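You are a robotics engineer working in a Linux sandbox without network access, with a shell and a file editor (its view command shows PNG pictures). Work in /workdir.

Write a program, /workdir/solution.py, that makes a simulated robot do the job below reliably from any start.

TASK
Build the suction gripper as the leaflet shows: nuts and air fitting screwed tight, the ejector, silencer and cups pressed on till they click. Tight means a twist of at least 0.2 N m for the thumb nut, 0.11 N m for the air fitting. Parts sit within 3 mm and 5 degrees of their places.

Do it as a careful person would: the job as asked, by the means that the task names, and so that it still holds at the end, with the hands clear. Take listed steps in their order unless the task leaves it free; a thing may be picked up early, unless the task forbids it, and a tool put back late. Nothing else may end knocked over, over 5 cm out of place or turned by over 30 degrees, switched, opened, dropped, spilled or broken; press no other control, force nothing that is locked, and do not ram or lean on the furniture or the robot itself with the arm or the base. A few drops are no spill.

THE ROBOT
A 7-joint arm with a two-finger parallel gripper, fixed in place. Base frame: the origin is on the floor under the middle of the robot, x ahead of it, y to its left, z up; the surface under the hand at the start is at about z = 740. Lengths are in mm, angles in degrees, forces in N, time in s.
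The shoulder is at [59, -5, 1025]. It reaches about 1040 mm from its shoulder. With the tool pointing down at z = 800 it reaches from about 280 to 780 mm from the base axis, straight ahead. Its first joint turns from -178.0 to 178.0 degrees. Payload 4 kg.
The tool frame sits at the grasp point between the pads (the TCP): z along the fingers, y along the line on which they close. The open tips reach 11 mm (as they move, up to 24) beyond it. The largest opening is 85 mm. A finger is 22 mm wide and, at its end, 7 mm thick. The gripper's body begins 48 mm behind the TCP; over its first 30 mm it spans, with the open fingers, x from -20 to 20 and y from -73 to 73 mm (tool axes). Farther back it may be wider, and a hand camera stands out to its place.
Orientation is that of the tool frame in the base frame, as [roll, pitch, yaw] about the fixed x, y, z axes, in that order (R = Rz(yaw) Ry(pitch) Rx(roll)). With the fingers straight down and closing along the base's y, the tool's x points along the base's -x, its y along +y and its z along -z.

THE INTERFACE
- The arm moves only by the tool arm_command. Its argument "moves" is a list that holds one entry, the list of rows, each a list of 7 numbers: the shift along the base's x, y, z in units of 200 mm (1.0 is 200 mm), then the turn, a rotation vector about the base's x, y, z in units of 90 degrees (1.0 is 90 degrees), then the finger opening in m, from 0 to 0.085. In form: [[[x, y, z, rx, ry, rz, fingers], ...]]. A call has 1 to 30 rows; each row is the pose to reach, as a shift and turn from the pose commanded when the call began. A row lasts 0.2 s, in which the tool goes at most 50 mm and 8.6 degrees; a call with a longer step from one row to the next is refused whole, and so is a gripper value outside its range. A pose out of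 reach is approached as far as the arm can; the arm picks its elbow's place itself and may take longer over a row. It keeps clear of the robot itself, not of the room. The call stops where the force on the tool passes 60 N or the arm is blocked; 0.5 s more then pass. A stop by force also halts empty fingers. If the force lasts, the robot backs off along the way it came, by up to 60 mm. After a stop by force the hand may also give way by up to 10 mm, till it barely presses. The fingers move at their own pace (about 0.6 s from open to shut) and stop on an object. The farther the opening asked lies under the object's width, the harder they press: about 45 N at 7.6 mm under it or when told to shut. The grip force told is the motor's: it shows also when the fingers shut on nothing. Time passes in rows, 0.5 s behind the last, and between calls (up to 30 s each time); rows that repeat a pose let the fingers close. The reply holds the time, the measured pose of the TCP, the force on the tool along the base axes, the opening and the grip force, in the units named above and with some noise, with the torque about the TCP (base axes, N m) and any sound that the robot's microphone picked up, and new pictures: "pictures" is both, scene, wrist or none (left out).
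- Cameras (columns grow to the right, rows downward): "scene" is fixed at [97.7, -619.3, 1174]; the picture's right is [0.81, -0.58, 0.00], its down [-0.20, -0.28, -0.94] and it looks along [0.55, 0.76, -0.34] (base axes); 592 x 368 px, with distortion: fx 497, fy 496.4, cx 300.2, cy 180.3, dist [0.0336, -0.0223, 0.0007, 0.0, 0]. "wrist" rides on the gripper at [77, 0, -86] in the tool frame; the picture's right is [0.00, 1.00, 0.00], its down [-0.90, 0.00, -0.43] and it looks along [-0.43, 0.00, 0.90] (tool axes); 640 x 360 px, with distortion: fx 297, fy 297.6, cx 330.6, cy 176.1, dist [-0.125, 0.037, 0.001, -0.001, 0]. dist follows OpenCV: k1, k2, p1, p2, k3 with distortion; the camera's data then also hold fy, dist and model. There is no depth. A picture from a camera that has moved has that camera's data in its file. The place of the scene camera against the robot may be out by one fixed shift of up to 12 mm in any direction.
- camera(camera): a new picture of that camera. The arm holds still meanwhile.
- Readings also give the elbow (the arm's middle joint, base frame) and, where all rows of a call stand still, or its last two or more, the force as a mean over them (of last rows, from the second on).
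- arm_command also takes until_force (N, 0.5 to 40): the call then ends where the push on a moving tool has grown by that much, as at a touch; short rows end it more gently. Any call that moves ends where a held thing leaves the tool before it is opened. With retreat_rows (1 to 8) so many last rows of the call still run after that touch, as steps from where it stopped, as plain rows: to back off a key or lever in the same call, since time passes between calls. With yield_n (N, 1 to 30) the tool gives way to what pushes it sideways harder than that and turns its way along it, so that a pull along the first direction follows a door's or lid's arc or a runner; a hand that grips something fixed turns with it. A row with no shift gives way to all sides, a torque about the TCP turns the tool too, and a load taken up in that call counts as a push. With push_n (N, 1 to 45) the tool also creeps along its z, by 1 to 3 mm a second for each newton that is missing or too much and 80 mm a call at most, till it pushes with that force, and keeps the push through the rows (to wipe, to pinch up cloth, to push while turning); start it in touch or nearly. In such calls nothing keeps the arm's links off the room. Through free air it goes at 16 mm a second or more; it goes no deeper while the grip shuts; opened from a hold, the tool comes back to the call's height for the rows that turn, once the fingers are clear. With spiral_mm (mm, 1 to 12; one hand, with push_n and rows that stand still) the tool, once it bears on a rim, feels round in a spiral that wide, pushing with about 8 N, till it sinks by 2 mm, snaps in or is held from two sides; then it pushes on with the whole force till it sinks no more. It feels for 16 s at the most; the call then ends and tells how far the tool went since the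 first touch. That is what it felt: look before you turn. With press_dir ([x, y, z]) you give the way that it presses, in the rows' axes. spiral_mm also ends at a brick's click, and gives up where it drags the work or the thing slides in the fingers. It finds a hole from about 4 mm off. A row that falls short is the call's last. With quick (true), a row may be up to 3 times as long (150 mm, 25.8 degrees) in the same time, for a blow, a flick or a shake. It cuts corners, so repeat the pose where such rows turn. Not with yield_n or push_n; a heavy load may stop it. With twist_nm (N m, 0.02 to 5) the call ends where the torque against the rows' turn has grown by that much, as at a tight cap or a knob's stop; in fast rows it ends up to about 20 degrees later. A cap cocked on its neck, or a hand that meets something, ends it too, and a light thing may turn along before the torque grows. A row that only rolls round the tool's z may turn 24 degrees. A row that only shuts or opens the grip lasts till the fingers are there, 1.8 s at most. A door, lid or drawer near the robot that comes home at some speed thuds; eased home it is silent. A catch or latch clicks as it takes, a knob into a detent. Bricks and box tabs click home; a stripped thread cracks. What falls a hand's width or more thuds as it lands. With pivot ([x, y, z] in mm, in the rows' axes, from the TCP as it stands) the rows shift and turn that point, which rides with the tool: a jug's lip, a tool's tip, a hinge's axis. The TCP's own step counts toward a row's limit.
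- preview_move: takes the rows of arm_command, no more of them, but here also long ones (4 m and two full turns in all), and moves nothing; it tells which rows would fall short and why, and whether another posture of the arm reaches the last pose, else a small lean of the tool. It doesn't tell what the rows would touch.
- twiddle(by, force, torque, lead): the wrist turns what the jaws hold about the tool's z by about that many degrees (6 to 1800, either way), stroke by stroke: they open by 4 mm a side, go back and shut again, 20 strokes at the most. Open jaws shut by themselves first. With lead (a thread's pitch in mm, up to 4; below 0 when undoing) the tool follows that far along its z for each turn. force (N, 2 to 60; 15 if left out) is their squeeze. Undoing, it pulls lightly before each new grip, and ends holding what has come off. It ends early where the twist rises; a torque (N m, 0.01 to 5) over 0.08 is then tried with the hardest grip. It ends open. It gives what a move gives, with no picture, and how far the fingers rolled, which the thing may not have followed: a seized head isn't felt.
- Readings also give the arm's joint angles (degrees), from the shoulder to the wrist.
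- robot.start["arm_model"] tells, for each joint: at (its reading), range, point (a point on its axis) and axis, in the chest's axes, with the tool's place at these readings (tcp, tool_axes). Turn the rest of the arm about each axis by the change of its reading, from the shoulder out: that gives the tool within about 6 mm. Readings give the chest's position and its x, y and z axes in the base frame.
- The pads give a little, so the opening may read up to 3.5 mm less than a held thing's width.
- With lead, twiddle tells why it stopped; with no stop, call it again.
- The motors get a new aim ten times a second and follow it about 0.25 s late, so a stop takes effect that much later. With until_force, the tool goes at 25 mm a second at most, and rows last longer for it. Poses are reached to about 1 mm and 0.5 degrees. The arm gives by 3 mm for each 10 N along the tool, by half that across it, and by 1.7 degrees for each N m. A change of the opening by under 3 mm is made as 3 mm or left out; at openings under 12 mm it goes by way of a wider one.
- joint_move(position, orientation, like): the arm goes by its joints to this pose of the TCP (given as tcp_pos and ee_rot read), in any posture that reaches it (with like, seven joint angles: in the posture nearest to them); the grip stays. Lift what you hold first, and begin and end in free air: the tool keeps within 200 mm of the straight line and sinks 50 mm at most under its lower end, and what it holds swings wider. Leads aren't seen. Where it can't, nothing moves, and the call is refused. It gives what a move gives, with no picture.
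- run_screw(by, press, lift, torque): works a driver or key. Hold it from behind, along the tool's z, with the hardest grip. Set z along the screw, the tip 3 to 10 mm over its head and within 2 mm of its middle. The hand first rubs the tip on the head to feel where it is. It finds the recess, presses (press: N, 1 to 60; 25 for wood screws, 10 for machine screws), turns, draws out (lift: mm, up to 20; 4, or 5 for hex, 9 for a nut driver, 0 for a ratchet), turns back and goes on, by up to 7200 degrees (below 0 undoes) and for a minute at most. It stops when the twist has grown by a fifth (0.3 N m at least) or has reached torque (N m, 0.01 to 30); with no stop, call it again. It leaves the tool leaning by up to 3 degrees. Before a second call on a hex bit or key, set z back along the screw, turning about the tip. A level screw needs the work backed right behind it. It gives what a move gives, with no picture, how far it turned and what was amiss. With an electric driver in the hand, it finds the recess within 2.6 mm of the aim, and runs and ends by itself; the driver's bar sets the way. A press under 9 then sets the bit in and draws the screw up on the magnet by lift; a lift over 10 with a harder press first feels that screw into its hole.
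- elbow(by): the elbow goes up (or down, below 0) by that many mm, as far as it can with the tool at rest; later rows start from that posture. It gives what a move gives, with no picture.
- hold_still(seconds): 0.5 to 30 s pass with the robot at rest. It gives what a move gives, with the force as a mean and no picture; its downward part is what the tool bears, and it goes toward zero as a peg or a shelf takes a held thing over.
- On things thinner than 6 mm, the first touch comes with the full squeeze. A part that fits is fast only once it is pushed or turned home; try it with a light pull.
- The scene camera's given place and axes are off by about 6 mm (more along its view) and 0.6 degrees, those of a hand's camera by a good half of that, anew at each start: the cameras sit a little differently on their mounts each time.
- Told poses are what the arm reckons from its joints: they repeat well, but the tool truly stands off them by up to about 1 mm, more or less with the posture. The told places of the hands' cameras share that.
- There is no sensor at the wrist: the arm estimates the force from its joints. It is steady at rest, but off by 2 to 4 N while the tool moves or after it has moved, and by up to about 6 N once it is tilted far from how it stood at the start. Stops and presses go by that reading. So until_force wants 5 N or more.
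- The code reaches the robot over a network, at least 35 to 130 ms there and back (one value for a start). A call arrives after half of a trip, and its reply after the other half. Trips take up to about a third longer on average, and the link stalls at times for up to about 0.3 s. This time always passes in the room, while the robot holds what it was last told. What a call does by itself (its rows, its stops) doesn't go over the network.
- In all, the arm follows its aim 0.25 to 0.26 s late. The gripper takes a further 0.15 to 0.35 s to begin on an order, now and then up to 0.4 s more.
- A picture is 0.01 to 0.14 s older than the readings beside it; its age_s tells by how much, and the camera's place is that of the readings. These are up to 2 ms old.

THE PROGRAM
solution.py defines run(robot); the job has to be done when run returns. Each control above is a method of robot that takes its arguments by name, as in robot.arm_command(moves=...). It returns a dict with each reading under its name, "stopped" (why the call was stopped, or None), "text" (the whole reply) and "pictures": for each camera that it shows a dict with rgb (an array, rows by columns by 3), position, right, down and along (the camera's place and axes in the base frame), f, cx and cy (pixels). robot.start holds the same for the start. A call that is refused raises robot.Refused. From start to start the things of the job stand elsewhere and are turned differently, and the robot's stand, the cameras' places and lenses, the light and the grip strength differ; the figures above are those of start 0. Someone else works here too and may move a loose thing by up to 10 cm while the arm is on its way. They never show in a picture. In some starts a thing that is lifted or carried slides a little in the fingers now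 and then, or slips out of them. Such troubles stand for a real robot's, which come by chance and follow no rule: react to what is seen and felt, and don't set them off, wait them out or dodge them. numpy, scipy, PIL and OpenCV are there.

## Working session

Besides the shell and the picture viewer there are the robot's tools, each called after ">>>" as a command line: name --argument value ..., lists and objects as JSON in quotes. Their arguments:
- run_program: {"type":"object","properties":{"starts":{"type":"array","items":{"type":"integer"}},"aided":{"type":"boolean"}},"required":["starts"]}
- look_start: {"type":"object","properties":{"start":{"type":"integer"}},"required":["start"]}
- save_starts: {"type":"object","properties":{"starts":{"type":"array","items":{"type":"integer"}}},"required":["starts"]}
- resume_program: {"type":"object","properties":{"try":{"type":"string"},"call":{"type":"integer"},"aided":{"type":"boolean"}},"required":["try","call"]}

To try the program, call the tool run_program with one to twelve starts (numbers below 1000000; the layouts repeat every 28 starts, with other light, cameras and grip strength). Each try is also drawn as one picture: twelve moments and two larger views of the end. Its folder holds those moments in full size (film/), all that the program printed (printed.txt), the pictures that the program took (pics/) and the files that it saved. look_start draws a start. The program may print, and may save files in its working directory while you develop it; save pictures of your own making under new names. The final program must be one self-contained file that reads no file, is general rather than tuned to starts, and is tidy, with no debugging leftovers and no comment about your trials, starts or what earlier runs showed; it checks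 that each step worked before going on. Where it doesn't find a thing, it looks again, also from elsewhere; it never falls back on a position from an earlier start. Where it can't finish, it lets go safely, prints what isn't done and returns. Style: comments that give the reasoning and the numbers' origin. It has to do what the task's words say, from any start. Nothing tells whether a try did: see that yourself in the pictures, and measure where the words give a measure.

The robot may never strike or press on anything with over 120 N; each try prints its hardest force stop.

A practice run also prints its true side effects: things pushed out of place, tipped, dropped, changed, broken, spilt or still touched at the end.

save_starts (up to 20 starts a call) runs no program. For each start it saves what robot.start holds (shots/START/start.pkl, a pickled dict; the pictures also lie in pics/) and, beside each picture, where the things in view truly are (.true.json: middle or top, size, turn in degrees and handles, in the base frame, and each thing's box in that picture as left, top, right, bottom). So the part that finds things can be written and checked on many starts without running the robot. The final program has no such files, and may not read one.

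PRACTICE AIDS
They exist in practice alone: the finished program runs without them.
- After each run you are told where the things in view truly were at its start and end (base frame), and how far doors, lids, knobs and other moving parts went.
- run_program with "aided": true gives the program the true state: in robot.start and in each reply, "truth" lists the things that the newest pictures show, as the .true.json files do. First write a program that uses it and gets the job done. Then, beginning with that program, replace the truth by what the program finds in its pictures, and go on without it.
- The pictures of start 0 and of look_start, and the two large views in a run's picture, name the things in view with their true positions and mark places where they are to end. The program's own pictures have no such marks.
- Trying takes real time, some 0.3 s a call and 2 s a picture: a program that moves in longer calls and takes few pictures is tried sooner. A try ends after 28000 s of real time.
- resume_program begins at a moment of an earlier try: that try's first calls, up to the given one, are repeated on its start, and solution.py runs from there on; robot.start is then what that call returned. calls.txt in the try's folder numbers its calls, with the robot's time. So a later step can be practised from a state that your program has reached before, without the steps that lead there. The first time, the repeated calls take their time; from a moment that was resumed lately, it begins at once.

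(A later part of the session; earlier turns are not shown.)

>>> run_program --starts '[460,461,462,463,464,465,466,467,468,469,470,471]'

```text
start 460: the program ran to its end; ended at 1680 s after 450 calls; force stops 0; side effects: none; picture: runs/034_start460/film.png
truly, at the start (base frame, mm): gripper manifold middle [554.0, 130.0, 778.0], turned -90.0 degrees; bronze filter middle [660.0, 388.0, 757.0], turned 175.0 degrees; cup stem middle [530.0, 4.0, 779.0], turned 148.0 degrees; bronze filter middle [563.0, 453.0, 748.0], turned -180.0 degrees; cup stem middle [346.0, 409.0, 779.0], turned -10.0 degrees; bronze filter middle [420.0, 452.0, 747.0], turned -48.0 degrees; cup stem middle [497.0, 494.0, 749.0], turned 22.0 degrees; bronze filter middle [328.0, 307.0, 748.0], turned -90.0 degrees; cup stem middle [472.0, 335.0, 779.0], turned -6.0 degrees; clamp plate middle [393.0, 130.0, 770.0], turned -90.0 degrees; thumb nut middle [569.0, 363.0, 757.0], turned 104.0 degrees; thumb nut middle [662.0, 307.0, 757.0], turned 159.0 degrees; air fitting middle [466.0, 125.0, 761.0], turned 51.0 degrees; ejector cartridge middle [663.0, 133.0, 761.0], turned 138.0 degrees; silencer middle [310.0, -9.0, 752.0], turned -150.0 degrees; suction cup middle [384.0, -62.0, 765.0], turned -52.0 degrees
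truly, at the end (base frame, mm): gripper manifold middle [555.0, 131.0, 778.0], turned -90.0 degrees; cup stem middle [560.0, 163.0, 807.0], turned 163.0 degrees; cup stem middle [507.0, 99.0, 807.0], turned 51.0 degrees; cup stem middle [508.0, 163.0, 807.0], turned -6.0 degrees; clamp plate middle [534.0, 131.0, 804.0], turned -90.0 degrees; thumb nut middle [534.0, 209.0, 805.0], turned 80.0 degrees; thumb nut middle [533.0, 53.0, 805.0], turned 136.0 degrees; air fitting middle [596.0, 91.0, 796.0], turned -37.0 degrees; ejector cartridge middle [597.0, 171.0, 794.0], turned 169.0 degrees; silencer middle [597.0, 171.0, 827.0], turned -86.0 degrees; suction cup middle [559.0, 99.0, 842.0], turned -22.0 degrees; suction cup middle [508.0, 163.0, 842.0], turned -175.0 degrees; suction cup middle [507.0, 99.0, 842.0], turned 157.0 degrees; suction cup middle [560.0, 163.0, 842.0], turned -176.0 degrees; suction gripper kit board middle [508.0, 130.0, 749.0], turned -90.0 degrees; suction gripper leaflet middle [837.0, 128.0, 873.0], turned -80.0 degrees
The suction gripper is built.

start 461: the program ran to its end; ended at 1500 s after 394 calls; force stops 0; side effects: none; picture: runs/034_start461/film.png
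truly, at the start (base frame, mm): gripper manifold middle [626.0, 86.0, 778.0], turned 100.0 degrees; bronze filter middle [621.0, 321.0, 757.0], turned 53.0 degrees; cup stem middle [521.0, 105.0, 779.0], turned -16.0 degrees; bronze filter middle [505.0, 167.0, 757.0], turned -141.0 degrees; cup stem middle [701.0, 348.0, 779.0], turned 127.0 degrees; bronze filter middle [513.0, 64.0, 757.0], turned 90.0 degrees; cup stem middle [575.0, 301.0, 779.0], turned 53.0 degrees; bronze filter middle [625.0, 363.0, 757.0], turned -56.0 degrees; cup stem middle [378.0, 77.0, 769.0], turned -11.0 degrees; clamp plate middle [443.0, 80.0, 770.0], turned -90.0 degrees; thumb nut middle [418.0, 376.0, 757.0], turned 16.0 degrees; thumb nut middle [386.0, 200.0, 752.0], turned 175.0 degrees; air fitting middle [371.0, -10.0, 751.0], turned 126.0 degrees; ejector cartridge middle [423.0, -82.0, 761.0], turned -43.0 degrees; silencer middle [659.0, -207.0, 761.0], turned -68.0 degrees; suction cup middle [530.0, -77.0, 765.0], turned 150.0 degrees
truly, at the end (base frame, mm): gripper manifold middle [628.0, 86.0, 778.0], turned 100.0 degrees; cup stem middle [629.0, 53.0, 807.0], turned -16.0 degrees; cup stem middle [669.0, 125.0, 807.0], turned 127.0 degrees; cup stem middle [618.0, 116.0, 807.0], turned 53.0 degrees; cup stem middle [680.0, 62.0, 807.0], turned -12.0 degrees; clamp plate middle [649.0, 89.0, 804.0], turned -80.0 degrees; thumb nut middle [662.0, 12.0, 805.0], turned -8.0 degrees; thumb nut middle [636.0, 166.0, 805.0], turned 128.0 degrees; air fitting middle [580.0, 118.0, 796.0], turned -144.0 degrees; ejector cartridge middle [594.0, 39.0, 793.0], turned -171.0 degrees; silencer middle [594.0, 39.0, 827.0], turned 174.0 degrees; suction cup middle [680.0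, 62.0, 842.0], turned -135.0 degrees; suction cup middle [618.0, 116.0, 842.0], turned 41.0 degrees; suction cup middle [629.0, 53.0, 842.0], turned -72.0 degrees; suction cup middle [669.0, 125.0, 842.0], turned 76.0 degrees; suction gripper kit board middle [558.0, 80.0, 749.0], turned -90.0 degrees
The suction gripper is built.

start 462: the program ran to its end; ended at 1898 s after 531 calls; force stops 0; side effects: none; picture: runs/034_start462/film.png
truly, at the start (base frame, mm): gripper manifold middle [604.0, 180.0, 778.0], turned -90.0 degrees; bronze filter middle [590.0, 452.0, 757.0], turned -23.0 degrees; cup stem middle [522.0, 304.0, 779.0], turned -158.0 degrees; bronze filter middle [689.0, 405.0, 757.0], turned -170.0 degrees; cup stem middle [478.0, 554.0, 749.0], turned -165.0 degrees; bronze filter middle [525.0, 449.0, 757.0], turned -60.0 degrees; cup stem middle [563.0, 396.0, 779.0], turned -11.0 degrees; bronze filter middle [398.0, 374.0, 757.0], turned 32.0 degrees; cup stem middle [531.0, 549.0, 749.0], turned 175.0 degrees; clamp plate middle [420.0, 200.0, 770.0], turned 85.0 degrees; thumb nut middle [698.0, 270.0, 757.0], turned -38.0 degrees; thumb nut middle [653.0, 451.0, 757.0], turned -165.0 degrees; air fitting middle [432.0, -20.0, 761.0], turned 4.0 degrees; ejector cartridge middle [449.0, 52.0, 761.0], turned 11.0 degrees; silencer middle [838.0, -70.0, 752.0], turned 169.0 degrees; suction cup middle [719.0, 223.0, 765.0], turned 91.0 degrees
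truly, at the end (base frame, mm): gripper manifold middle [605.0, 181.0, 778.0], turned -90.0 degrees; cup stem middle [609.0, 149.0, 807.0], turned -159.0 degrees; cup stem middle [558.0, 213.0, 807.0], turned -152.0 degrees; cup stem middle [610.0, 213.0, 807.0], turned -11.0 degrees; cup stem middle [558.0, 149.0, 807.0], turned -86.0 degrees; clamp plate middle [583.0, 181.0, 804.0], turned 90.0 degrees; thumb nut middle [584.0, 259.0, 805.0], turned -64.0 degrees; thumb nut middle [583.0, 103.0, 805.0], turned 173.0 degrees; air fitting middle [646.0, 141.0, 796.0], turned 141.0 degrees; ejector cartridge middle [647.0, 221.0, 794.0], turned 11.0 degrees; silencer middle [647.0, 221.0, 827.0], turned -34.0 degrees; suction cup middle [558.0, 149.0, 842.0], turned 90.0 degrees; suction cup middle [558.0, 213.0, 842.0], turned -168.0 degrees; suction cup middle [610.0, 213.0, 842.0], turned -66.0 degrees; suction cup middle [609.0, 149.0, 842.0], turned 70.0 degrees; suction gripper kit board middle [558.0, 180.0, 749.0], turned -90.0 degrees
Mishap: the part does not click
Mishap: the part does not click
The suction gripper is built.

start 463: the program ran to its end; ended at 1611 s after 423 calls; force stops 0; side effects: none; picture: runs/034_start463/film.png
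truly, at the start (base frame, mm): gripper manifold middle [719.0, 99.0, 778.0], turned 171.0 degrees; bronze filter middle [727.0, 234.0, 757.0], turned 176.0 degrees; cup stem middle [498.0, 303.0, 779.0], turned 70.0 degrees; bronze filter middle [795.0, 209.0, 757.0], turned -54.0 degrees; cup stem middle [538.0, 252.0, 779.0], turned 52.0 degrees; bronze filter middle [689.0, 223.0, 757.0], turned 116.0 degrees; cup stem middle [795.0, 419.0, 779.0], turned 31.0 degrees; bronze filter middle [451.0, 365.0, 748.0], turned 63.0 degrees; cup stem middle [506.0, 434.0, 779.0], turned 152.0 degrees; clamp plate middle [543.0, 130.0, 770.0], turned -90.0 degrees; thumb nut middle [710.0, 392.0, 757.0], turned 38.0 degrees; thumb nut middle [569.0, 413.0, 757.0], turned -124.0 degrees; air fitting middle [611.0, -17.0, 761.0], turned -59.0 degrees; ejector cartridge middle [472.0, -11.0, 754.0], turned -138.0 degrees; silencer middle [637.0, -91.0, 762.0], turned 176.0 degrees; suction cup middle [879.0, -163.0, 755.0], turned -176.0 degrees
truly, at the end (base frame, mm): gripper manifold middle [677.0, 113.0, 778.0], turned 147.0 degrees; cup stem middle [647.0, 126.0, 807.0], turned 45.0 degrees; cup stem middle [700.0, 91.0, 807.0], turned 27.0 degrees; cup stem middle [675.0, 169.0, 807.0], turned -7.0 degrees; cup stem middle [729.0, 135.0, 807.0], turned 125.0 degrees; clamp plate middle [687.0, 131.0, 804.0], turned -33.0 degrees; thumb nut middle [623.0, 173.0, 805.0], turned 14.0 degrees; thumb nut middle [753.0, 88.0, 805.0], turned -148.0 degrees; air fitting middle [620.0, 99.0, 796.0], turned -159.0 degrees; ejector cartridge middle [687.0, 56.0, 794.0], turned -132.0 degrees; silencer middle [687.0, 56.0, 827.0], turned 116.0 degrees; suction cup middle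 [675.0, 169.0, 842.0], turned -153.0 degrees; suction cup middle [700.0, 91.0, 842.0], turned 13.0 degrees; suction cup middle [729.0, 135.0, 842.0], turned -72.0 degrees; suction cup middle [647.0, 126.0, 842.0], turned -14.0 degrees; suction gripper kit board middle [658.0, 130.0, 749.0], turned -90.0 degrees
The suction gripper is built.

start 464: the program ran to its end; ended at 1691 s after 460 calls; force stops 0; side effects: none; picture: runs/034_start464/film.png
truly, at the start (base frame, mm): gripper manifold middle [743.0, 20.0, 778.0], turned -91.0 degrees; bronze filter middle [750.0, 147.0, 757.0], turned 173.0 degrees; cup stem middle [587.0, 358.0, 769.0], turned -12.0 degrees; bronze filter middle [652.0, 227.0, 757.0], turned 153.0 degrees; cup stem middle [807.0, 167.0, 779.0], turned -168.0 degrees; bronze filter middle [581.0, 148.0, 757.0], turned -177.0 degrees; cup stem middle [769.0, 289.0, 779.0], turned -38.0 degrees; bronze filter middle [622.0, 314.0, 757.0], turned 88.0 degrees; cup stem middle [539.0, 353.0, 769.0], turned 91.0 degrees; clamp plate middle [526.0, 29.0, 770.0], turned -78.0 degrees; thumb nut middle [732.0, 233.0, 757.0], turned -74.0 degrees; thumb nut middle [486.0, 323.0, 753.0], turned -149.0 degrees; air fitting middle [643.0, -136.0, 761.0], turned 11.0 degrees; ejector cartridge middle [797.0, -266.0, 761.0], turned 2.0 degrees; silencer middle [813.0, -191.0, 761.0], turned 162.0 degrees; suction cup middle [573.0, -103.0, 765.0], turned -174.0 degrees
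truly, at the end (base frame, mm): gripper manifold middle [706.0, 14.0, 778.0], turned -92.0 degrees; cup stem middle [658.0, -16.0, 807.0], turned -170.0 degrees; cup stem middle [660.0, 48.0, 807.0], turned -36.0 degrees; cup stem middle [712.0, 46.0, 807.0], turned 91.0 degrees; clamp plate middle [684.0, 15.0, 804.0], turned 88.0 degrees; thumb nut middle [687.0, 93.0, 805.0], turned -94.0 degrees; thumb nut middle [682.0, -63.0, 805.0], turned 115.0 degrees; air fitting middle [747.0, -27.0, 796.0], turned 173.0 degrees; ejector cartridge middle [749.0, 53.0, 793.0], turned -168.0 degrees; silencer middle [749.0, 53.0, 827.0], turned -131.0 degrees; suction cup middle [660.0, 48.0, 842.0], turned -85.0 degrees; suction cup middle [712.0, 46.0, 842.0], turned -101.0 degrees; suction cup middle [658.0, -16.0, 842.0], turned -140.0 degrees; suction cup middle [710.0, -18.0, 842.0], turned 127.0 degrees; suction gripper kit board middle [658.0, 30.0, 749.0], turned -90.0 degrees
Mishap: the part does not find its seat
Mishap: the part does not find its seat
The suction gripper is built.

start 465: the program ran to its end; ended at 1481 s after 375 calls; force stops 0; side effects: none; picture: runs/034_start465/film.png
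truly, at the start (base frame, mm): gripper manifold middle [554.0, 180.0, 778.0], turned -90.0 degrees; bronze filter middle [327.0, 416.0, 747.0], turned -169.0 degrees; cup stem middle [672.0, 359.0, 779.0], turned -121.0 degrees; bronze filter middle [632.0, 300.0, 757.0], turned 172.0 degrees; cup stem middle [328.0, 332.0, 769.0], turned -6.0 degrees; bronze filter middle [687.0, 422.0, 748.0], turned 90.0 degrees; cup stem middle [477.0, 476.0, 779.0], turned 49.0 degrees; bronze filter middle [397.0, 488.0, 757.0], turned 129.0 degrees; cup stem middle [541.0, 305.0, 779.0], turned 147.0 degrees; clamp plate middle [375.0, 126.0, 770.0], turned 90.0 degrees; thumb nut middle [461.0, 146.0, 757.0], turned 169.0 degrees; thumb nut middle [394.0, 281.0, 757.0], turned -122.0 degrees; air fitting middle [353.0, -36.0, 761.0], turned -14.0 degrees; ejector cartridge middle [698.0, 212.0, 751.0], turned -151.0 degrees; silencer middle [711.0, -40.0, 751.0], turned 74.0 degrees; suction cup middle [452.0, 205.0, 765.0], turned -9.0 degrees
truly, at the end (base frame, mm): gripper manifold middle [554.0, 180.0, 778.0], turned -91.0 degrees; cup stem middle [507.0, 149.0, 807.0], turned -122.0 degrees; cup stem middle [507.0, 213.0, 807.0], turned -7.0 degrees; cup stem middle [559.0, 148.0, 807.0], turned 47.0 degrees; cup stem middle [559.0, 212.0, 807.0], turned 145.0 degrees; clamp plate middle [533.0, 181.0, 804.0], turned 89.0 degrees; thumb nut middle [532.0, 102.0, 805.0], turned 147.0 degrees; thumb nut middle [534.0, 258.0, 805.0], turned -145.0 degrees; air fitting middle [596.0, 140.0, 796.0], turned -27.0 degrees; ejector cartridge middle [597.0, 220.0, 793.0], turned -56.0 degrees; silencer middle [597.0, 220.0, 827.0], turned -20.0 degrees; suction cup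 middle [559.0, 212.0, 842.0], turned 6.0 degrees; suction cup middle [507.0, 149.0, 842.0], turned 79.0 degrees; suction cup middle [559.0, 148.0, 842.0], turned 31.0 degrees; suction cup middle [507.0, 213.0, 842.0], turned 43.0 degrees; suction gripper kit board middle [508.0, 180.0, 749.0], turned -90.0 degrees
The suction gripper is built.

start 466: the program ran to its end; ended at 1484 s after 378 calls; force stops 0; side effects: none; picture: runs/034_start466/film.png
truly, at the start (base frame, mm): gripper manifold middle [654.0, 30.0, 778.0], turned -90.0 degrees; bronze filter middle [689.0, 228.0, 757.0], turned -137.0 degrees; cup stem middle [459.0, 327.0, 779.0], turned -67.0 degrees; bronze filter middle [561.0, -8.0, 757.0], turned -180.0 degrees; cup stem middle [639.0, 261.0, 779.0], turned -178.0 degrees; bronze filter middle [428.0, 64.0, 747.0], turned 141.0 degrees; cup stem middle [747.0, 283.0, 779.0], turned -74.0 degrees; bronze filter middle [605.0, 302.0, 757.0], turned 39.0 degrees; cup stem middle [757.0, 19.0, 779.0], turned 87.0 degrees; clamp plate middle [493.0, 30.0, 770.0], turned -90.0 degrees; thumb nut middle [562.0, 350.0, 749.0], turned 92.0 degrees; thumb nut middle [506.0, 291.0, 757.0], turned -170.0 degrees; air fitting middle [575.0, -275.0, 761.0], turned 70.0 degrees; ejector cartridge middle [587.0, -221.0, 761.0], turned 66.0 degrees; silencer middle [649.0, -239.0, 761.0], turned -9.0 degrees; suction cup middle [513.0, -144.0, 765.0], turned 144.0 degrees
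truly, at the end (base frame, mm): gripper manifold middle [654.0, 31.0, 778.0], turned -91.0 degrees; cup stem middle [659.0, -1.0, 807.0], turned -67.0 degrees; cup stem middle [660.0, 63.0, 807.0], turned -178.0 degrees; cup stem middle [607.0, -1.0, 807.0], turned -75.0 degrees; cup stem middle [608.0, 63.0, 807.0], turned 86.0 degrees; clamp plate middle [634.0, 31.0, 804.0], turned 89.0 degrees; thumb nut middle [633.0, -47.0, 805.0], turned 59.0 degrees; thumb nut middle [634.0, 109.0, 805.0], turned 166.0 degrees; air fitting middle [696.0, -10.0, 796.0], turned -177.0 degrees; ejector cartridge middle [697.0, 70.0, 793.0], turned 14.0 degrees; silencer middle [697.0, 70.0, 827.0], turned -161.0 degrees; suction cup middle [660.0, 63.0, 842.0], turned -95.0 degrees; suction cup middle [607.0, -1.0, 842.0], turned -108.0 degrees; suction cup middle [608.0, 63.0, 842.0], turned -113.0 degrees; suction cup middle [659.0, -1.0, 842.0], turned -46.0 degrees; suction gripper kit board middle [608.0, 30.0, 749.0], turned -90.0 degrees
The suction gripper is built.

start 467: the program ran to its end; ended at 1632 s after 413 calls; force stops 0; side effects: none; picture: runs/034_start467/film.png
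truly, at the start (base frame, mm): gripper manifold middle [554.0, 130.0, 778.0], turned -90.0 degrees; bronze filter middle [663.0, 319.0, 757.0], turned -93.0 degrees; cup stem middle [582.0, 433.0, 779.0], turned -116.0 degrees; bronze filter middle [346.0, 436.0, 757.0], turned 6.0 degrees; cup stem middle [326.0, 215.0, 769.0], turned 18.0 degrees; bronze filter middle [355.0, 97.0, 757.0], turned -49.0 degrees; cup stem middle [387.0, 435.0, 779.0], turned -59.0 degrees; bronze filter middle [360.0, 31.0, 757.0], turned -92.0 degrees; cup stem middle [365.0, -54.0, 779.0], turned 14.0 degrees; clamp plate middle [426.0, 157.0, 770.0], turned -91.0 degrees; thumb nut middle [373.0, 347.0, 757.0], turned -17.0 degrees; thumb nut middle [333.0, 158.0, 749.0], turned -176.0 degrees; air fitting middle [665.0, 114.0, 761.0], turned -77.0 degrees; ejector cartridge middle [667.0, 63.0, 761.0], turned 118.0 degrees; silencer middle [649.0, -48.0, 761.0], turned 123.0 degrees; suction cup middle [657.0, 259.0, 765.0], turned -58.0 degrees
truly, at the end (base frame, mm): gripper manifold middle [554.0, 130.0, 778.0], turned -91.0 degrees; cup stem middle [507.0, 99.0, 807.0], turned -117.0 degrees; cup stem middle [559.0, 99.0, 807.0], turned 18.0 degrees; cup stem middle [559.0, 163.0, 807.0], turned -59.0 degrees; cup stem middle [508.0, 163.0, 807.0], turned 43.0 degrees; clamp plate middle [534.0, 131.0, 804.0], turned -91.0 degrees; thumb nut middle [534.0, 209.0, 805.0], turned -39.0 degrees; thumb nut middle [532.0, 53.0, 805.0], turned 159.0 degrees; air fitting middle [596.0, 90.0, 796.0], turned 141.0 degrees; ejector cartridge middle [597.0, 170.0, 794.0], turned -143.0 degrees; silencer middle [597.0, 170.0, 827.0], turned 92.0 degrees; suction cup middle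 [507.0, 99.0, 842.0], turned 167.0 degrees; suction cup middle [559.0, 99.0, 842.0], turned -136.0 degrees; suction cup middle [559.0, 163.0, 842.0], turned 176.0 degrees; suction cup middle [508.0, 163.0, 842.0], turned 153.0 degrees; suction gripper kit board middle [508.0, 130.0, 749.0], turned -90.0 degrees
Mishap: stopped in row 6: the held thing left the tool; the commanded pose is now the measured one
Mishap: stopped in row 7: the held thing left the tool; the commanded pose is now the measured one
The suction gripper is built.

start 468: the program ran to its end; ended at 1495 s after 383 calls; force stops 0; side effects: none; picture: runs/034_start468/film.png
truly, at the start (base frame, mm): gripper manifold middle [644.0, 14.0, 778.0], turned -93.0 degrees; bronze filter middle [659.0, 328.0, 757.0], turned -95.0 degrees; cup stem middle [608.0, 365.0, 767.0], turned 174.0 degrees; bronze filter middle [676.0, 290.0, 757.0], turned 68.0 degrees; cup stem middle [514.0, 226.0, 779.0], turned 155.0 degrees; bronze filter middle [451.0, 229.0, 757.0], turned 143.0 degrees; cup stem middle [497.0, 307.0, 779.0], turned -34.0 degrees; bronze filter middle [541.0, 314.0, 757.0], turned 29.0 degrees; cup stem middle [446.0, 296.0, 779.0], turned 147.0 degrees; clamp plate middle [472.0, 18.0, 770.0], turned 65.0 degrees; thumb nut middle [641.0, 236.0, 757.0], turned -172.0 degrees; thumb nut middle [404.0, 180.0, 757.0], turned 98.0 degrees; air fitting middle [686.0, -145.0, 761.0], turned 113.0 degrees; ejector cartridge middle [707.0, -228.0, 761.0], turned 73.0 degrees; silencer middle [503.0, -213.0, 761.0], turned -13.0 degrees; suction cup middle [376.0, -150.0, 755.0], turned -77.0 degrees
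truly, at the end (base frame, mm): gripper manifold middle [645.0, 14.0, 778.0], turned -94.0 degrees; cup stem middle [596.0, -14.0, 807.0], turned -160.0 degrees; cup stem middle [600.0, 50.0, 807.0], turned 154.0 degrees; cup stem middle [648.0, -18.0, 807.0], turned -35.0 degrees; cup stem middle [652.0, 46.0, 807.0], turned 146.0 degrees; clamp plate middle [625.0, 16.0, 804.0], turned -94.0 degrees; thumb nut middle [629.0, 94.0, 805.0], turned 164.0 degrees; thumb nut middle [618.0, -62.0, 805.0], turned 75.0 degrees; air fitting middle [684.0, -29.0, 796.0], turned -7.0 degrees; ejector cartridge middle [690.0, 51.0, 794.0], turned 176.0 degrees; silencer middle [690.0, 51.0, 827.0], turned 38.0 degrees; suction cup middle [600.0, 50.0, 842.0], turned 12.0 degrees; suction cup middle [652.0, 46.0, 842.0], turned -156.0 degrees; suction cup middle [648.0, -18.0, 842.0], turned -153.0 degrees; suction cup middle [596.0, -14.0, 842.0], turned -46.0 degrees; suction gripper kit board middle [558.0, 30.0, 749.0], turned -90.0 degrees
The suction gripper is built.

start 469: the program ran to its end; ended at 1587 s after 410 calls; force stops 0; side effects: none; picture: runs/034_start469/film.png
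truly, at the start (base frame, mm): gripper manifold middle [604.0, 180.0, 778.0], turned -90.0 degrees; bronze filter middle [720.0, 384.0, 757.0], turned 141.0 degrees; cup stem middle [508.0, 397.0, 779.0], turned -10.0 degrees; bronze filter middle [673.0, 449.0, 757.0], turned 66.0 degrees; cup stem middle [482.0, 469.0, 779.0], turned 71.0 degrees; bronze filter middle [731.0, 471.0, 748.0], turned 91.0 degrees; cup stem middle [380.0, 157.0, 769.0], turned 93.0 degrees; bronze filter middle [706.0, 225.0, 757.0], turned -8.0 degrees; cup stem middle [652.0, 396.0, 779.0], turned -134.0 degrees; clamp plate middle [456.0, 144.0, 770.0], turned 89.0 degrees; thumb nut middle [618.0, 489.0, 757.0], turned -116.0 degrees; thumb nut middle [424.0, 393.0, 757.0], turned -77.0 degrees; air fitting middle [738.0, -97.0, 751.0], turned 83.0 degrees; ejector cartridge middle [484.0, -28.0, 761.0], turned 12.0 degrees; silencer middle [430.0, -61.0, 761.0], turned 160.0 degrees; suction cup middle [711.0, 129.0, 765.0], turned 166.0 degrees
truly, at the end (base frame, mm): gripper manifold middle [605.0, 180.0, 778.0], turned -91.0 degrees; cup stem middle [558.0, 213.0, 807.0], turned -11.0 degrees; cup stem middle [610.0, 213.0, 807.0], turned 70.0 degrees; cup stem middle [609.0, 149.0, 807.0], turned 93.0 degrees; cup stem middle [557.0, 149.0, 807.0], turned -135.0 degrees; clamp plate middle [584.0, 181.0, 804.0], turned 89.0 degrees; thumb nut middle [583.0, 103.0, 805.0], turned -140.0 degrees; thumb nut middle [585.0, 259.0, 805.0], turned -96.0 degrees; air fitting middle [646.0, 140.0, 796.0], turned 142.0 degrees; ejector cartridge middle [647.0, 220.0, 793.0], turned 23.0 degrees; silencer middle [647.0, 220.0, 827.0], turned 126.0 degrees; suction cup middle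 [557.0, 149.0, 842.0], turned 31.0 degrees; suction cup middle [609.0, 149.0, 842.0], turned 141.0 degrees; suction cup middle [610.0, 213.0, 842.0], turned 21.0 degrees; suction cup middle [558.0, 213.0, 842.0], turned 67.0 degrees; suction gripper kit board middle [558.0, 180.0, 749.0], turned -90.0 degrees
The suction gripper is built.

start 470: the program ran to its end; ended at 1619 s after 431 calls; force stops 0; side effects: none; picture: runs/034_start470/film.png
truly, at the start (base frame, mm): gripper manifold middle [654.0, 180.0, 778.0], turned -90.0 degrees; bronze filter middle [753.0, 417.0, 757.0], turned 178.0 degrees; cup stem middle [771.0, 138.0, 779.0], turned 105.0 degrees; bronze filter middle [763.0, 187.0, 757.0], turned 80.0 degrees; cup stem middle [511.0, 410.0, 779.0], turned -78.0 degrees; bronze filter middle [553.0, 261.0, 757.0], turned -15.0 degrees; cup stem middle [561.0, 98.0, 779.0], turned 101.0 degrees; bronze filter middle [659.0, 439.0, 757.0], turned -156.0 degrees; cup stem middle [430.0, 323.0, 769.0], turned -86.0 degrees; clamp plate middle [493.0, 180.0, 770.0], turned -90.0 degrees; thumb nut middle [780.0, 474.0, 752.0], turned -112.0 degrees; thumb nut middle [600.0, 481.0, 757.0], turned 10.0 degrees; air fitting middle [451.0, 5.0, 761.0], turned 45.0 degrees; ejector cartridge middle [691.0, 15.0, 761.0], turned -37.0 degrees; silencer middle [729.0, -68.0, 761.0], turned -16.0 degrees; suction cup middle [624.0, -103.0, 765.0], turned -23.0 degrees
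truly, at the end (base frame, mm): gripper manifold middle [655.0, 181.0, 778.0], turned -90.0 degrees; cup stem middle [608.0, 150.0, 807.0], turned 121.0 degrees; cup stem middle [608.0, 214.0, 807.0], turned -77.0 degrees; cup stem middle [660.0, 213.0, 807.0], turned 100.0 degrees; cup stem middle [659.0, 149.0, 807.0], turned -87.0 degrees; clamp plate middle [634.0, 182.0, 804.0], turned 90.0 degrees; thumb nut middle [633.0, 103.0, 805.0], turned 163.0 degrees; thumb nut middle [634.0, 259.0, 805.0], turned -13.0 degrees; air fitting middle [696.0, 141.0, 796.0], turned 144.0 degrees; ejector cartridge middle [697.0, 221.0, 794.0], turned 154.0 degrees; silencer middle [697.0, 221.0, 827.0], turned -165.0 degrees; suction cup middle [659.0, 149.0, 842.0], turned -23.0 degrees; suction cup middle [608.0, 150.0, 842.0], turned -104.0 degrees; suction cup middle [608.0, 214.0, 842.0], turned 74.0 degrees; suction cup middle [660.0, 213.0, 842.0], turned -72.0 degrees; suction gripper kit board middle [608.0, 180.0, 749.0], turned -90.0 degrees
The suction gripper is built.

start 471: the program ran to its end; ended at 1471 s after 378 calls; force stops 0; side effects: none; picture: runs/034_start471/film.png
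truly, at the start (base frame, mm): gripper manifold middle [654.0, 80.0, 778.0], turned -90.0 degrees; bronze filter middle [614.0, 285.0, 757.0], turned -155.0 degrees; cup stem middle [639.0, 367.0, 779.0], turned -69.0 degrees; bronze filter middle [563.0, 266.0, 757.0], turned 23.0 degrees; cup stem middle [554.0, 108.0, 779.0], turned -130.0 degrees; bronze filter middle [708.0, 363.0, 757.0], turned -38.0 degrees; cup stem middle [750.0, 259.0, 779.0], turned 84.0 degrees; bronze filter middle [427.0, 310.0, 747.0], turned -113.0 degrees; cup stem middle [465.0, 237.0, 779.0], turned -34.0 degrees; clamp plate middle [471.0, 89.0, 770.0], turned -87.0 degrees; thumb nut middle [673.0, 309.0, 757.0], turned 90.0 degrees; thumb nut middle [549.0, 163.0, 757.0], turned -39.0 degrees; air fitting middle [664.0, -207.0, 761.0], turned 136.0 degrees; ejector cartridge middle [749.0, 133.0, 761.0], turned -163.0 degrees; silencer middle [840.0, -210.0, 752.0], turned 166.0 degrees; suction cup middle [597.0, -194.0, 765.0], turned 103.0 degrees
truly, at the end (base frame, mm): gripper manifold middle [654.0, 80.0, 778.0], turned -91.0 degrees; cup stem middle [608.0, 113.0, 807.0], turned -69.0 degrees; cup stem middle [659.0, 48.0, 807.0], turned -130.0 degrees; cup stem middle [607.0, 49.0, 807.0], turned 84.0 degrees; cup stem middle [660.0, 112.0, 807.0], turned -35.0 degrees; clamp plate middle [633.0, 81.0, 804.0], turned 89.0 degrees; thumb nut middle [633.0, 2.0, 805.0], turned 69.0 degrees; thumb nut middle [634.0, 158.0, 805.0], turned -63.0 degrees; air fitting middle [696.0, 40.0, 796.0], turned 143.0 degrees; ejector cartridge middle [697.0, 120.0, 793.0], turned -26.0 degrees; silencer middle [697.0, 120.0, 827.0], turned -142.0 degrees; suction cup middle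 [608.0, 113.0, 842.0], turned -167.0 degrees; suction cup middle [607.0, 49.0, 842.0], turned -125.0 degrees; suction cup middle [660.0, 112.0, 842.0], turned 14.0 degrees; suction cup middle [659.0, 48.0, 842.0], turned 82.0 degrees; suction gripper kit board middle [608.0, 80.0, 749.0], turned -90.0 degrees
The suction gripper is built.
```

```bash
cd /workdir/runs && ls 034_start462; grep -n "push_n\|twiddle" 034_start462/calls.txt | cut -c1-200 | tail -60; head -3 034_start462/calls.txt | cut -c1-300
```

```text
calls.txt
film
film.png
pics
printed.txt
solution.py
240:240 746.9 s twiddle
242:242 807.9 s twiddle
244:244 874.7 s twiddle
269:269 988.9 s twiddle
271:271 1050.6 s twiddle
273:273 1118.6 s twiddle
300:300 1244.7 s twiddle
302:302 1284.5 s twiddle
1 1.0 s arm_command
2 9.5 s joint_move
3 11.1 s arm_command
```

View /workdir/runs/034_start462/film.png

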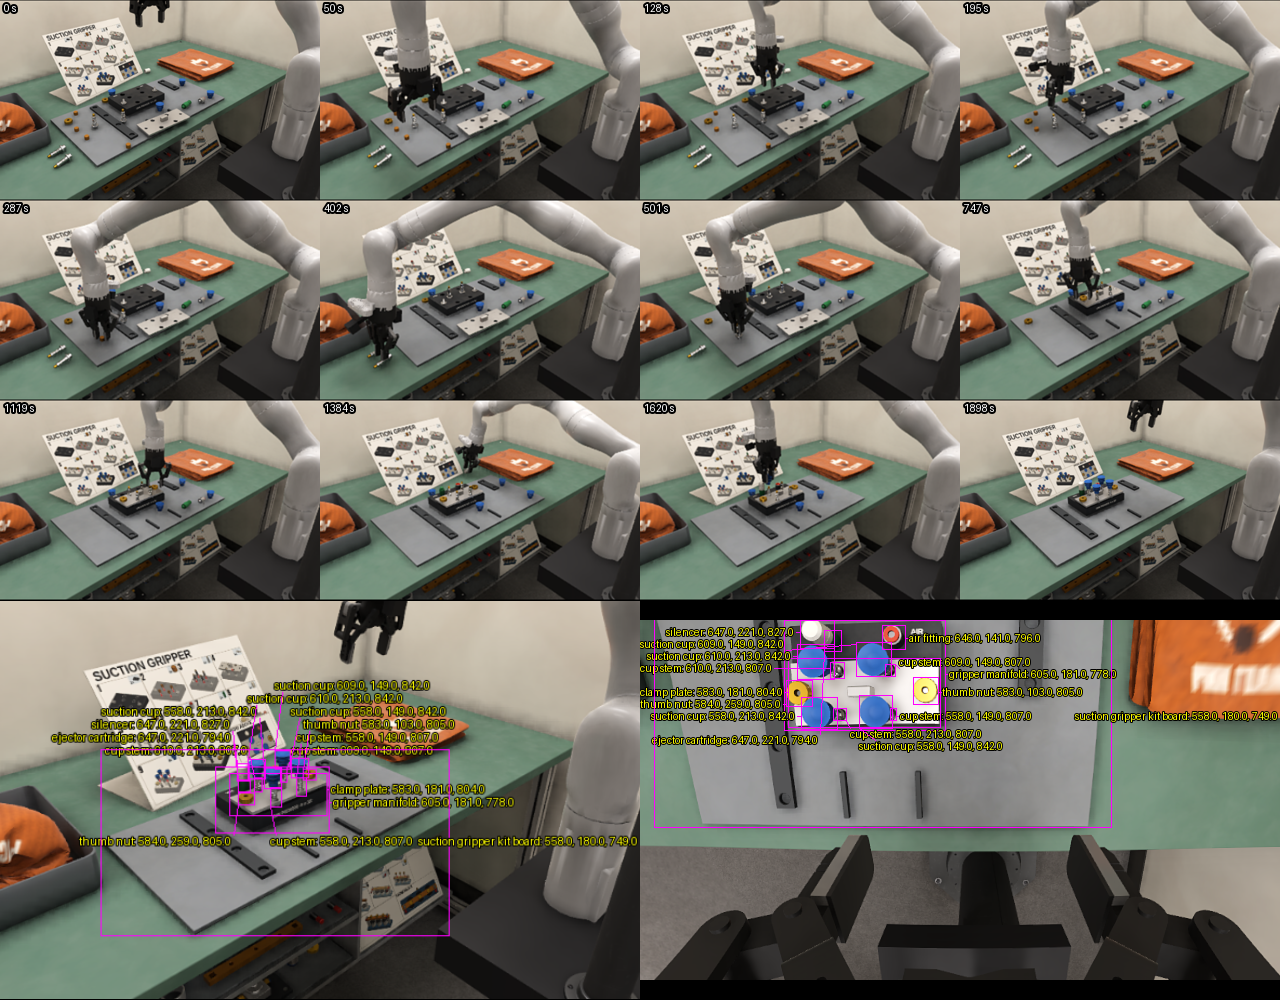

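```bash
cd /workdir/tmp && cat pw.py; ls ../runs/034_start462/pics | grep png | tail -75 | tr '\n' ' '; sed -n '330,531p' ../runs/034_start462/calls.txt | awk '{printf "%s:%.1f ", $1, $2-p; p=$2}'
```

```text
import sys,glob,cv2,numpy as np,json
# pw.py run cols scale picture numbers...
d=glob.glob(f'/workdir/runs/{sys.argv[1]}')[0]; cols,sc=int(sys.argv[2]),float(sys.argv[3]); ims=[]
for a in sys.argv[4:]:
    f=f'{d}/pics/{int(a):03d}_wrist'; im=cv2.resize(cv2.imread(f+'.png'),None,fx=sc,fy=sc,interpolation=cv2.INTER_AREA)
    cv2.putText(im,a+' '+str(np.round(json.load(open(f+'.json'))['position']).astype(int)),(2,14),0,.5,(0,255,255)); ims.append(im)
while len(ims)%cols: ims.append(ims[0]*0)
cv2.imwrite('/workdir/tmp/a.png',np.vstack([np.hstack(ims[i:i+cols]) for i in range(0,len(ims),cols)]))
300_wrist.png 301_wrist.png 302_wrist.png 309_wrist.png 320_wrist.png 321_wrist.png 322_wrist.png 323_wrist.png 334_wrist.png 336_wrist.png 337_wrist.png 343_wrist.png 352_wrist.png 353_wrist.png 354_wrist.png 355_wrist.png 367_wrist.png 368_wrist.png 369_wrist.png 376_wrist.png 383_wrist.png 384_wrist.png 385_wrist.png 386_wrist.png 397_wrist.png 398_wrist.png 399_wrist.png 410_wrist.png 411_wrist.png 412_wrist.png 418_wrist.png 426_wrist.png 427_wrist.png 428_wrist.png 429_wrist.png 435_wrist.png 465_wrist.png 466_wrist.png 467_wrist.png 468_wrist.png 469_wrist.png 470_wrist.png 471_wrist.png 472_wrist.png 473_wrist.png 479_wrist.png 509_wrist.png 510_wrist.png 511_wrist.png 512_wrist.png 513_wrist.png 514_wrist.png 515_wrist.png 517_wrist.png 518_wrist.png 524_wrist.png 531_wrist.png 532_wrist.png 533_wrist.png 534_wrist.png 540_wrist.png 547_wrist.png 548_wrist.png 549_wrist.png 550_wrist.png 557_wrist.png 564_wrist.png 565_wrist.png 566_wrist.png 567_wrist.png 573_wrist.png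 581_wrist.png 582_wrist.png 583_wrist.png 584_wrist.png 330:1357.4 331:2.8 332:1.9 333:1.2 334:1.6 335:4.4 336:2.6 337:2.7 338:5.3 339:4.0 340:1.6 341:1.2 342:1.2 343:4.9 344:2.7 345:1.4 346:1.2 347:3.6 348:2.4 349:2.4 350:6.9 351:1.6 352:1.8 353:1.1 354:1.2 355:4.8 356:2.5 357:1.2 358:1.2 359:2.6 360:4.1 361:2.4 362:2.4 363:7.1 364:1.6 365:1.8 366:1.2 367:1.2 368:4.9 369:1.0 370:4.6 371:2.8 372:2.8 373:2.0 374:1.2 375:1.8 376:7.3 377:2.4 378:2.4 379:6.6 380:1.6 381:1.6 382:2.0 383:1.2 384:5.7 385:1.1 386:3.6 387:1.0 388:1.0 389:2.5 390:1.0 391:1.0 392:2.6 393:1.0 394:1.0 395:2.8 396:1.0 397:0.9 398:3.8 399:2.8 400:2.8 401:2.8 402:2.8 403:2.8 404:2.8 405:1.9 406:2.2 407:1.4 408:1.8 409:3.7 410:5.5 411:1.2 412:1.2 413:2.3 414:2.6 415:2.6 416:9.0 417:3.0 418:3.0 419:8.9 420:2.8 421:2.4 422:6.5 423:1.6 424:1.6 425:1.8 426:1.2 427:5.8 428:1.0 429:4.0 430:0.9 431:1.0 432:2.9 433:1.0 434:1.0 435:2.5 436:1.0 437:1.0 438:2.5 439:1.0 440:1.0 441:3.6 442:2.8 443:2.8 444:2.8 445:2.8 446:2.8 447:2.7 448:2.0 449:2.2 450:1.4 451:1.8 452:3.9 453:5.6 454:1.2 455:1.2 456:3.6 457:2.5 458:2.6 459:7.7 460:2.8 461:2.8 462:9.4 463:2.4 464:2.3 465:6.2 466:1.6 467:1.6 468:1.7 469:1.2 470:4.8 471:1.1 472:4.8 473:2.7 474:2.8 475:2.0 476:1.2 477:1.6 478:5.1 479:2.4 480:2.3 481:6.4 482:1.6 483:1.5 484:1.9 485:1.2 486:3.5 487:1.0 488:4.8 489:2.8 490:2.8 491:2.0 492:1.1 493:1.6 494:6.6 495:2.7 496:3.0 497:5.5 498:1.6 499:1.8 500:1.9 501:1.1 502:3.4 503:1.1 504:4.7 505:2.8 506:2.8 507:2.0 508:1.2 509:1.6 510:3.8 511:2.4 512:2.4 513:6.1 514:1.6 515:1.6 516:1.7 517:1.2 518:3.9 519:1.0 520:4.7 521:2.8 522:2.8 523:2.8 524:2.0 525:1.0 526:1.8 527:3.0 528:2.6 529:2.7 530:8.3 531:1.9 
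```

```bash
cd /workdir/tmp && python3 pw.py 034_start462 3 0.8 427 428 429 435 465 466 471 472 473 479 509 510 515 517 518 524 531 582
```

```text
(no output)
```

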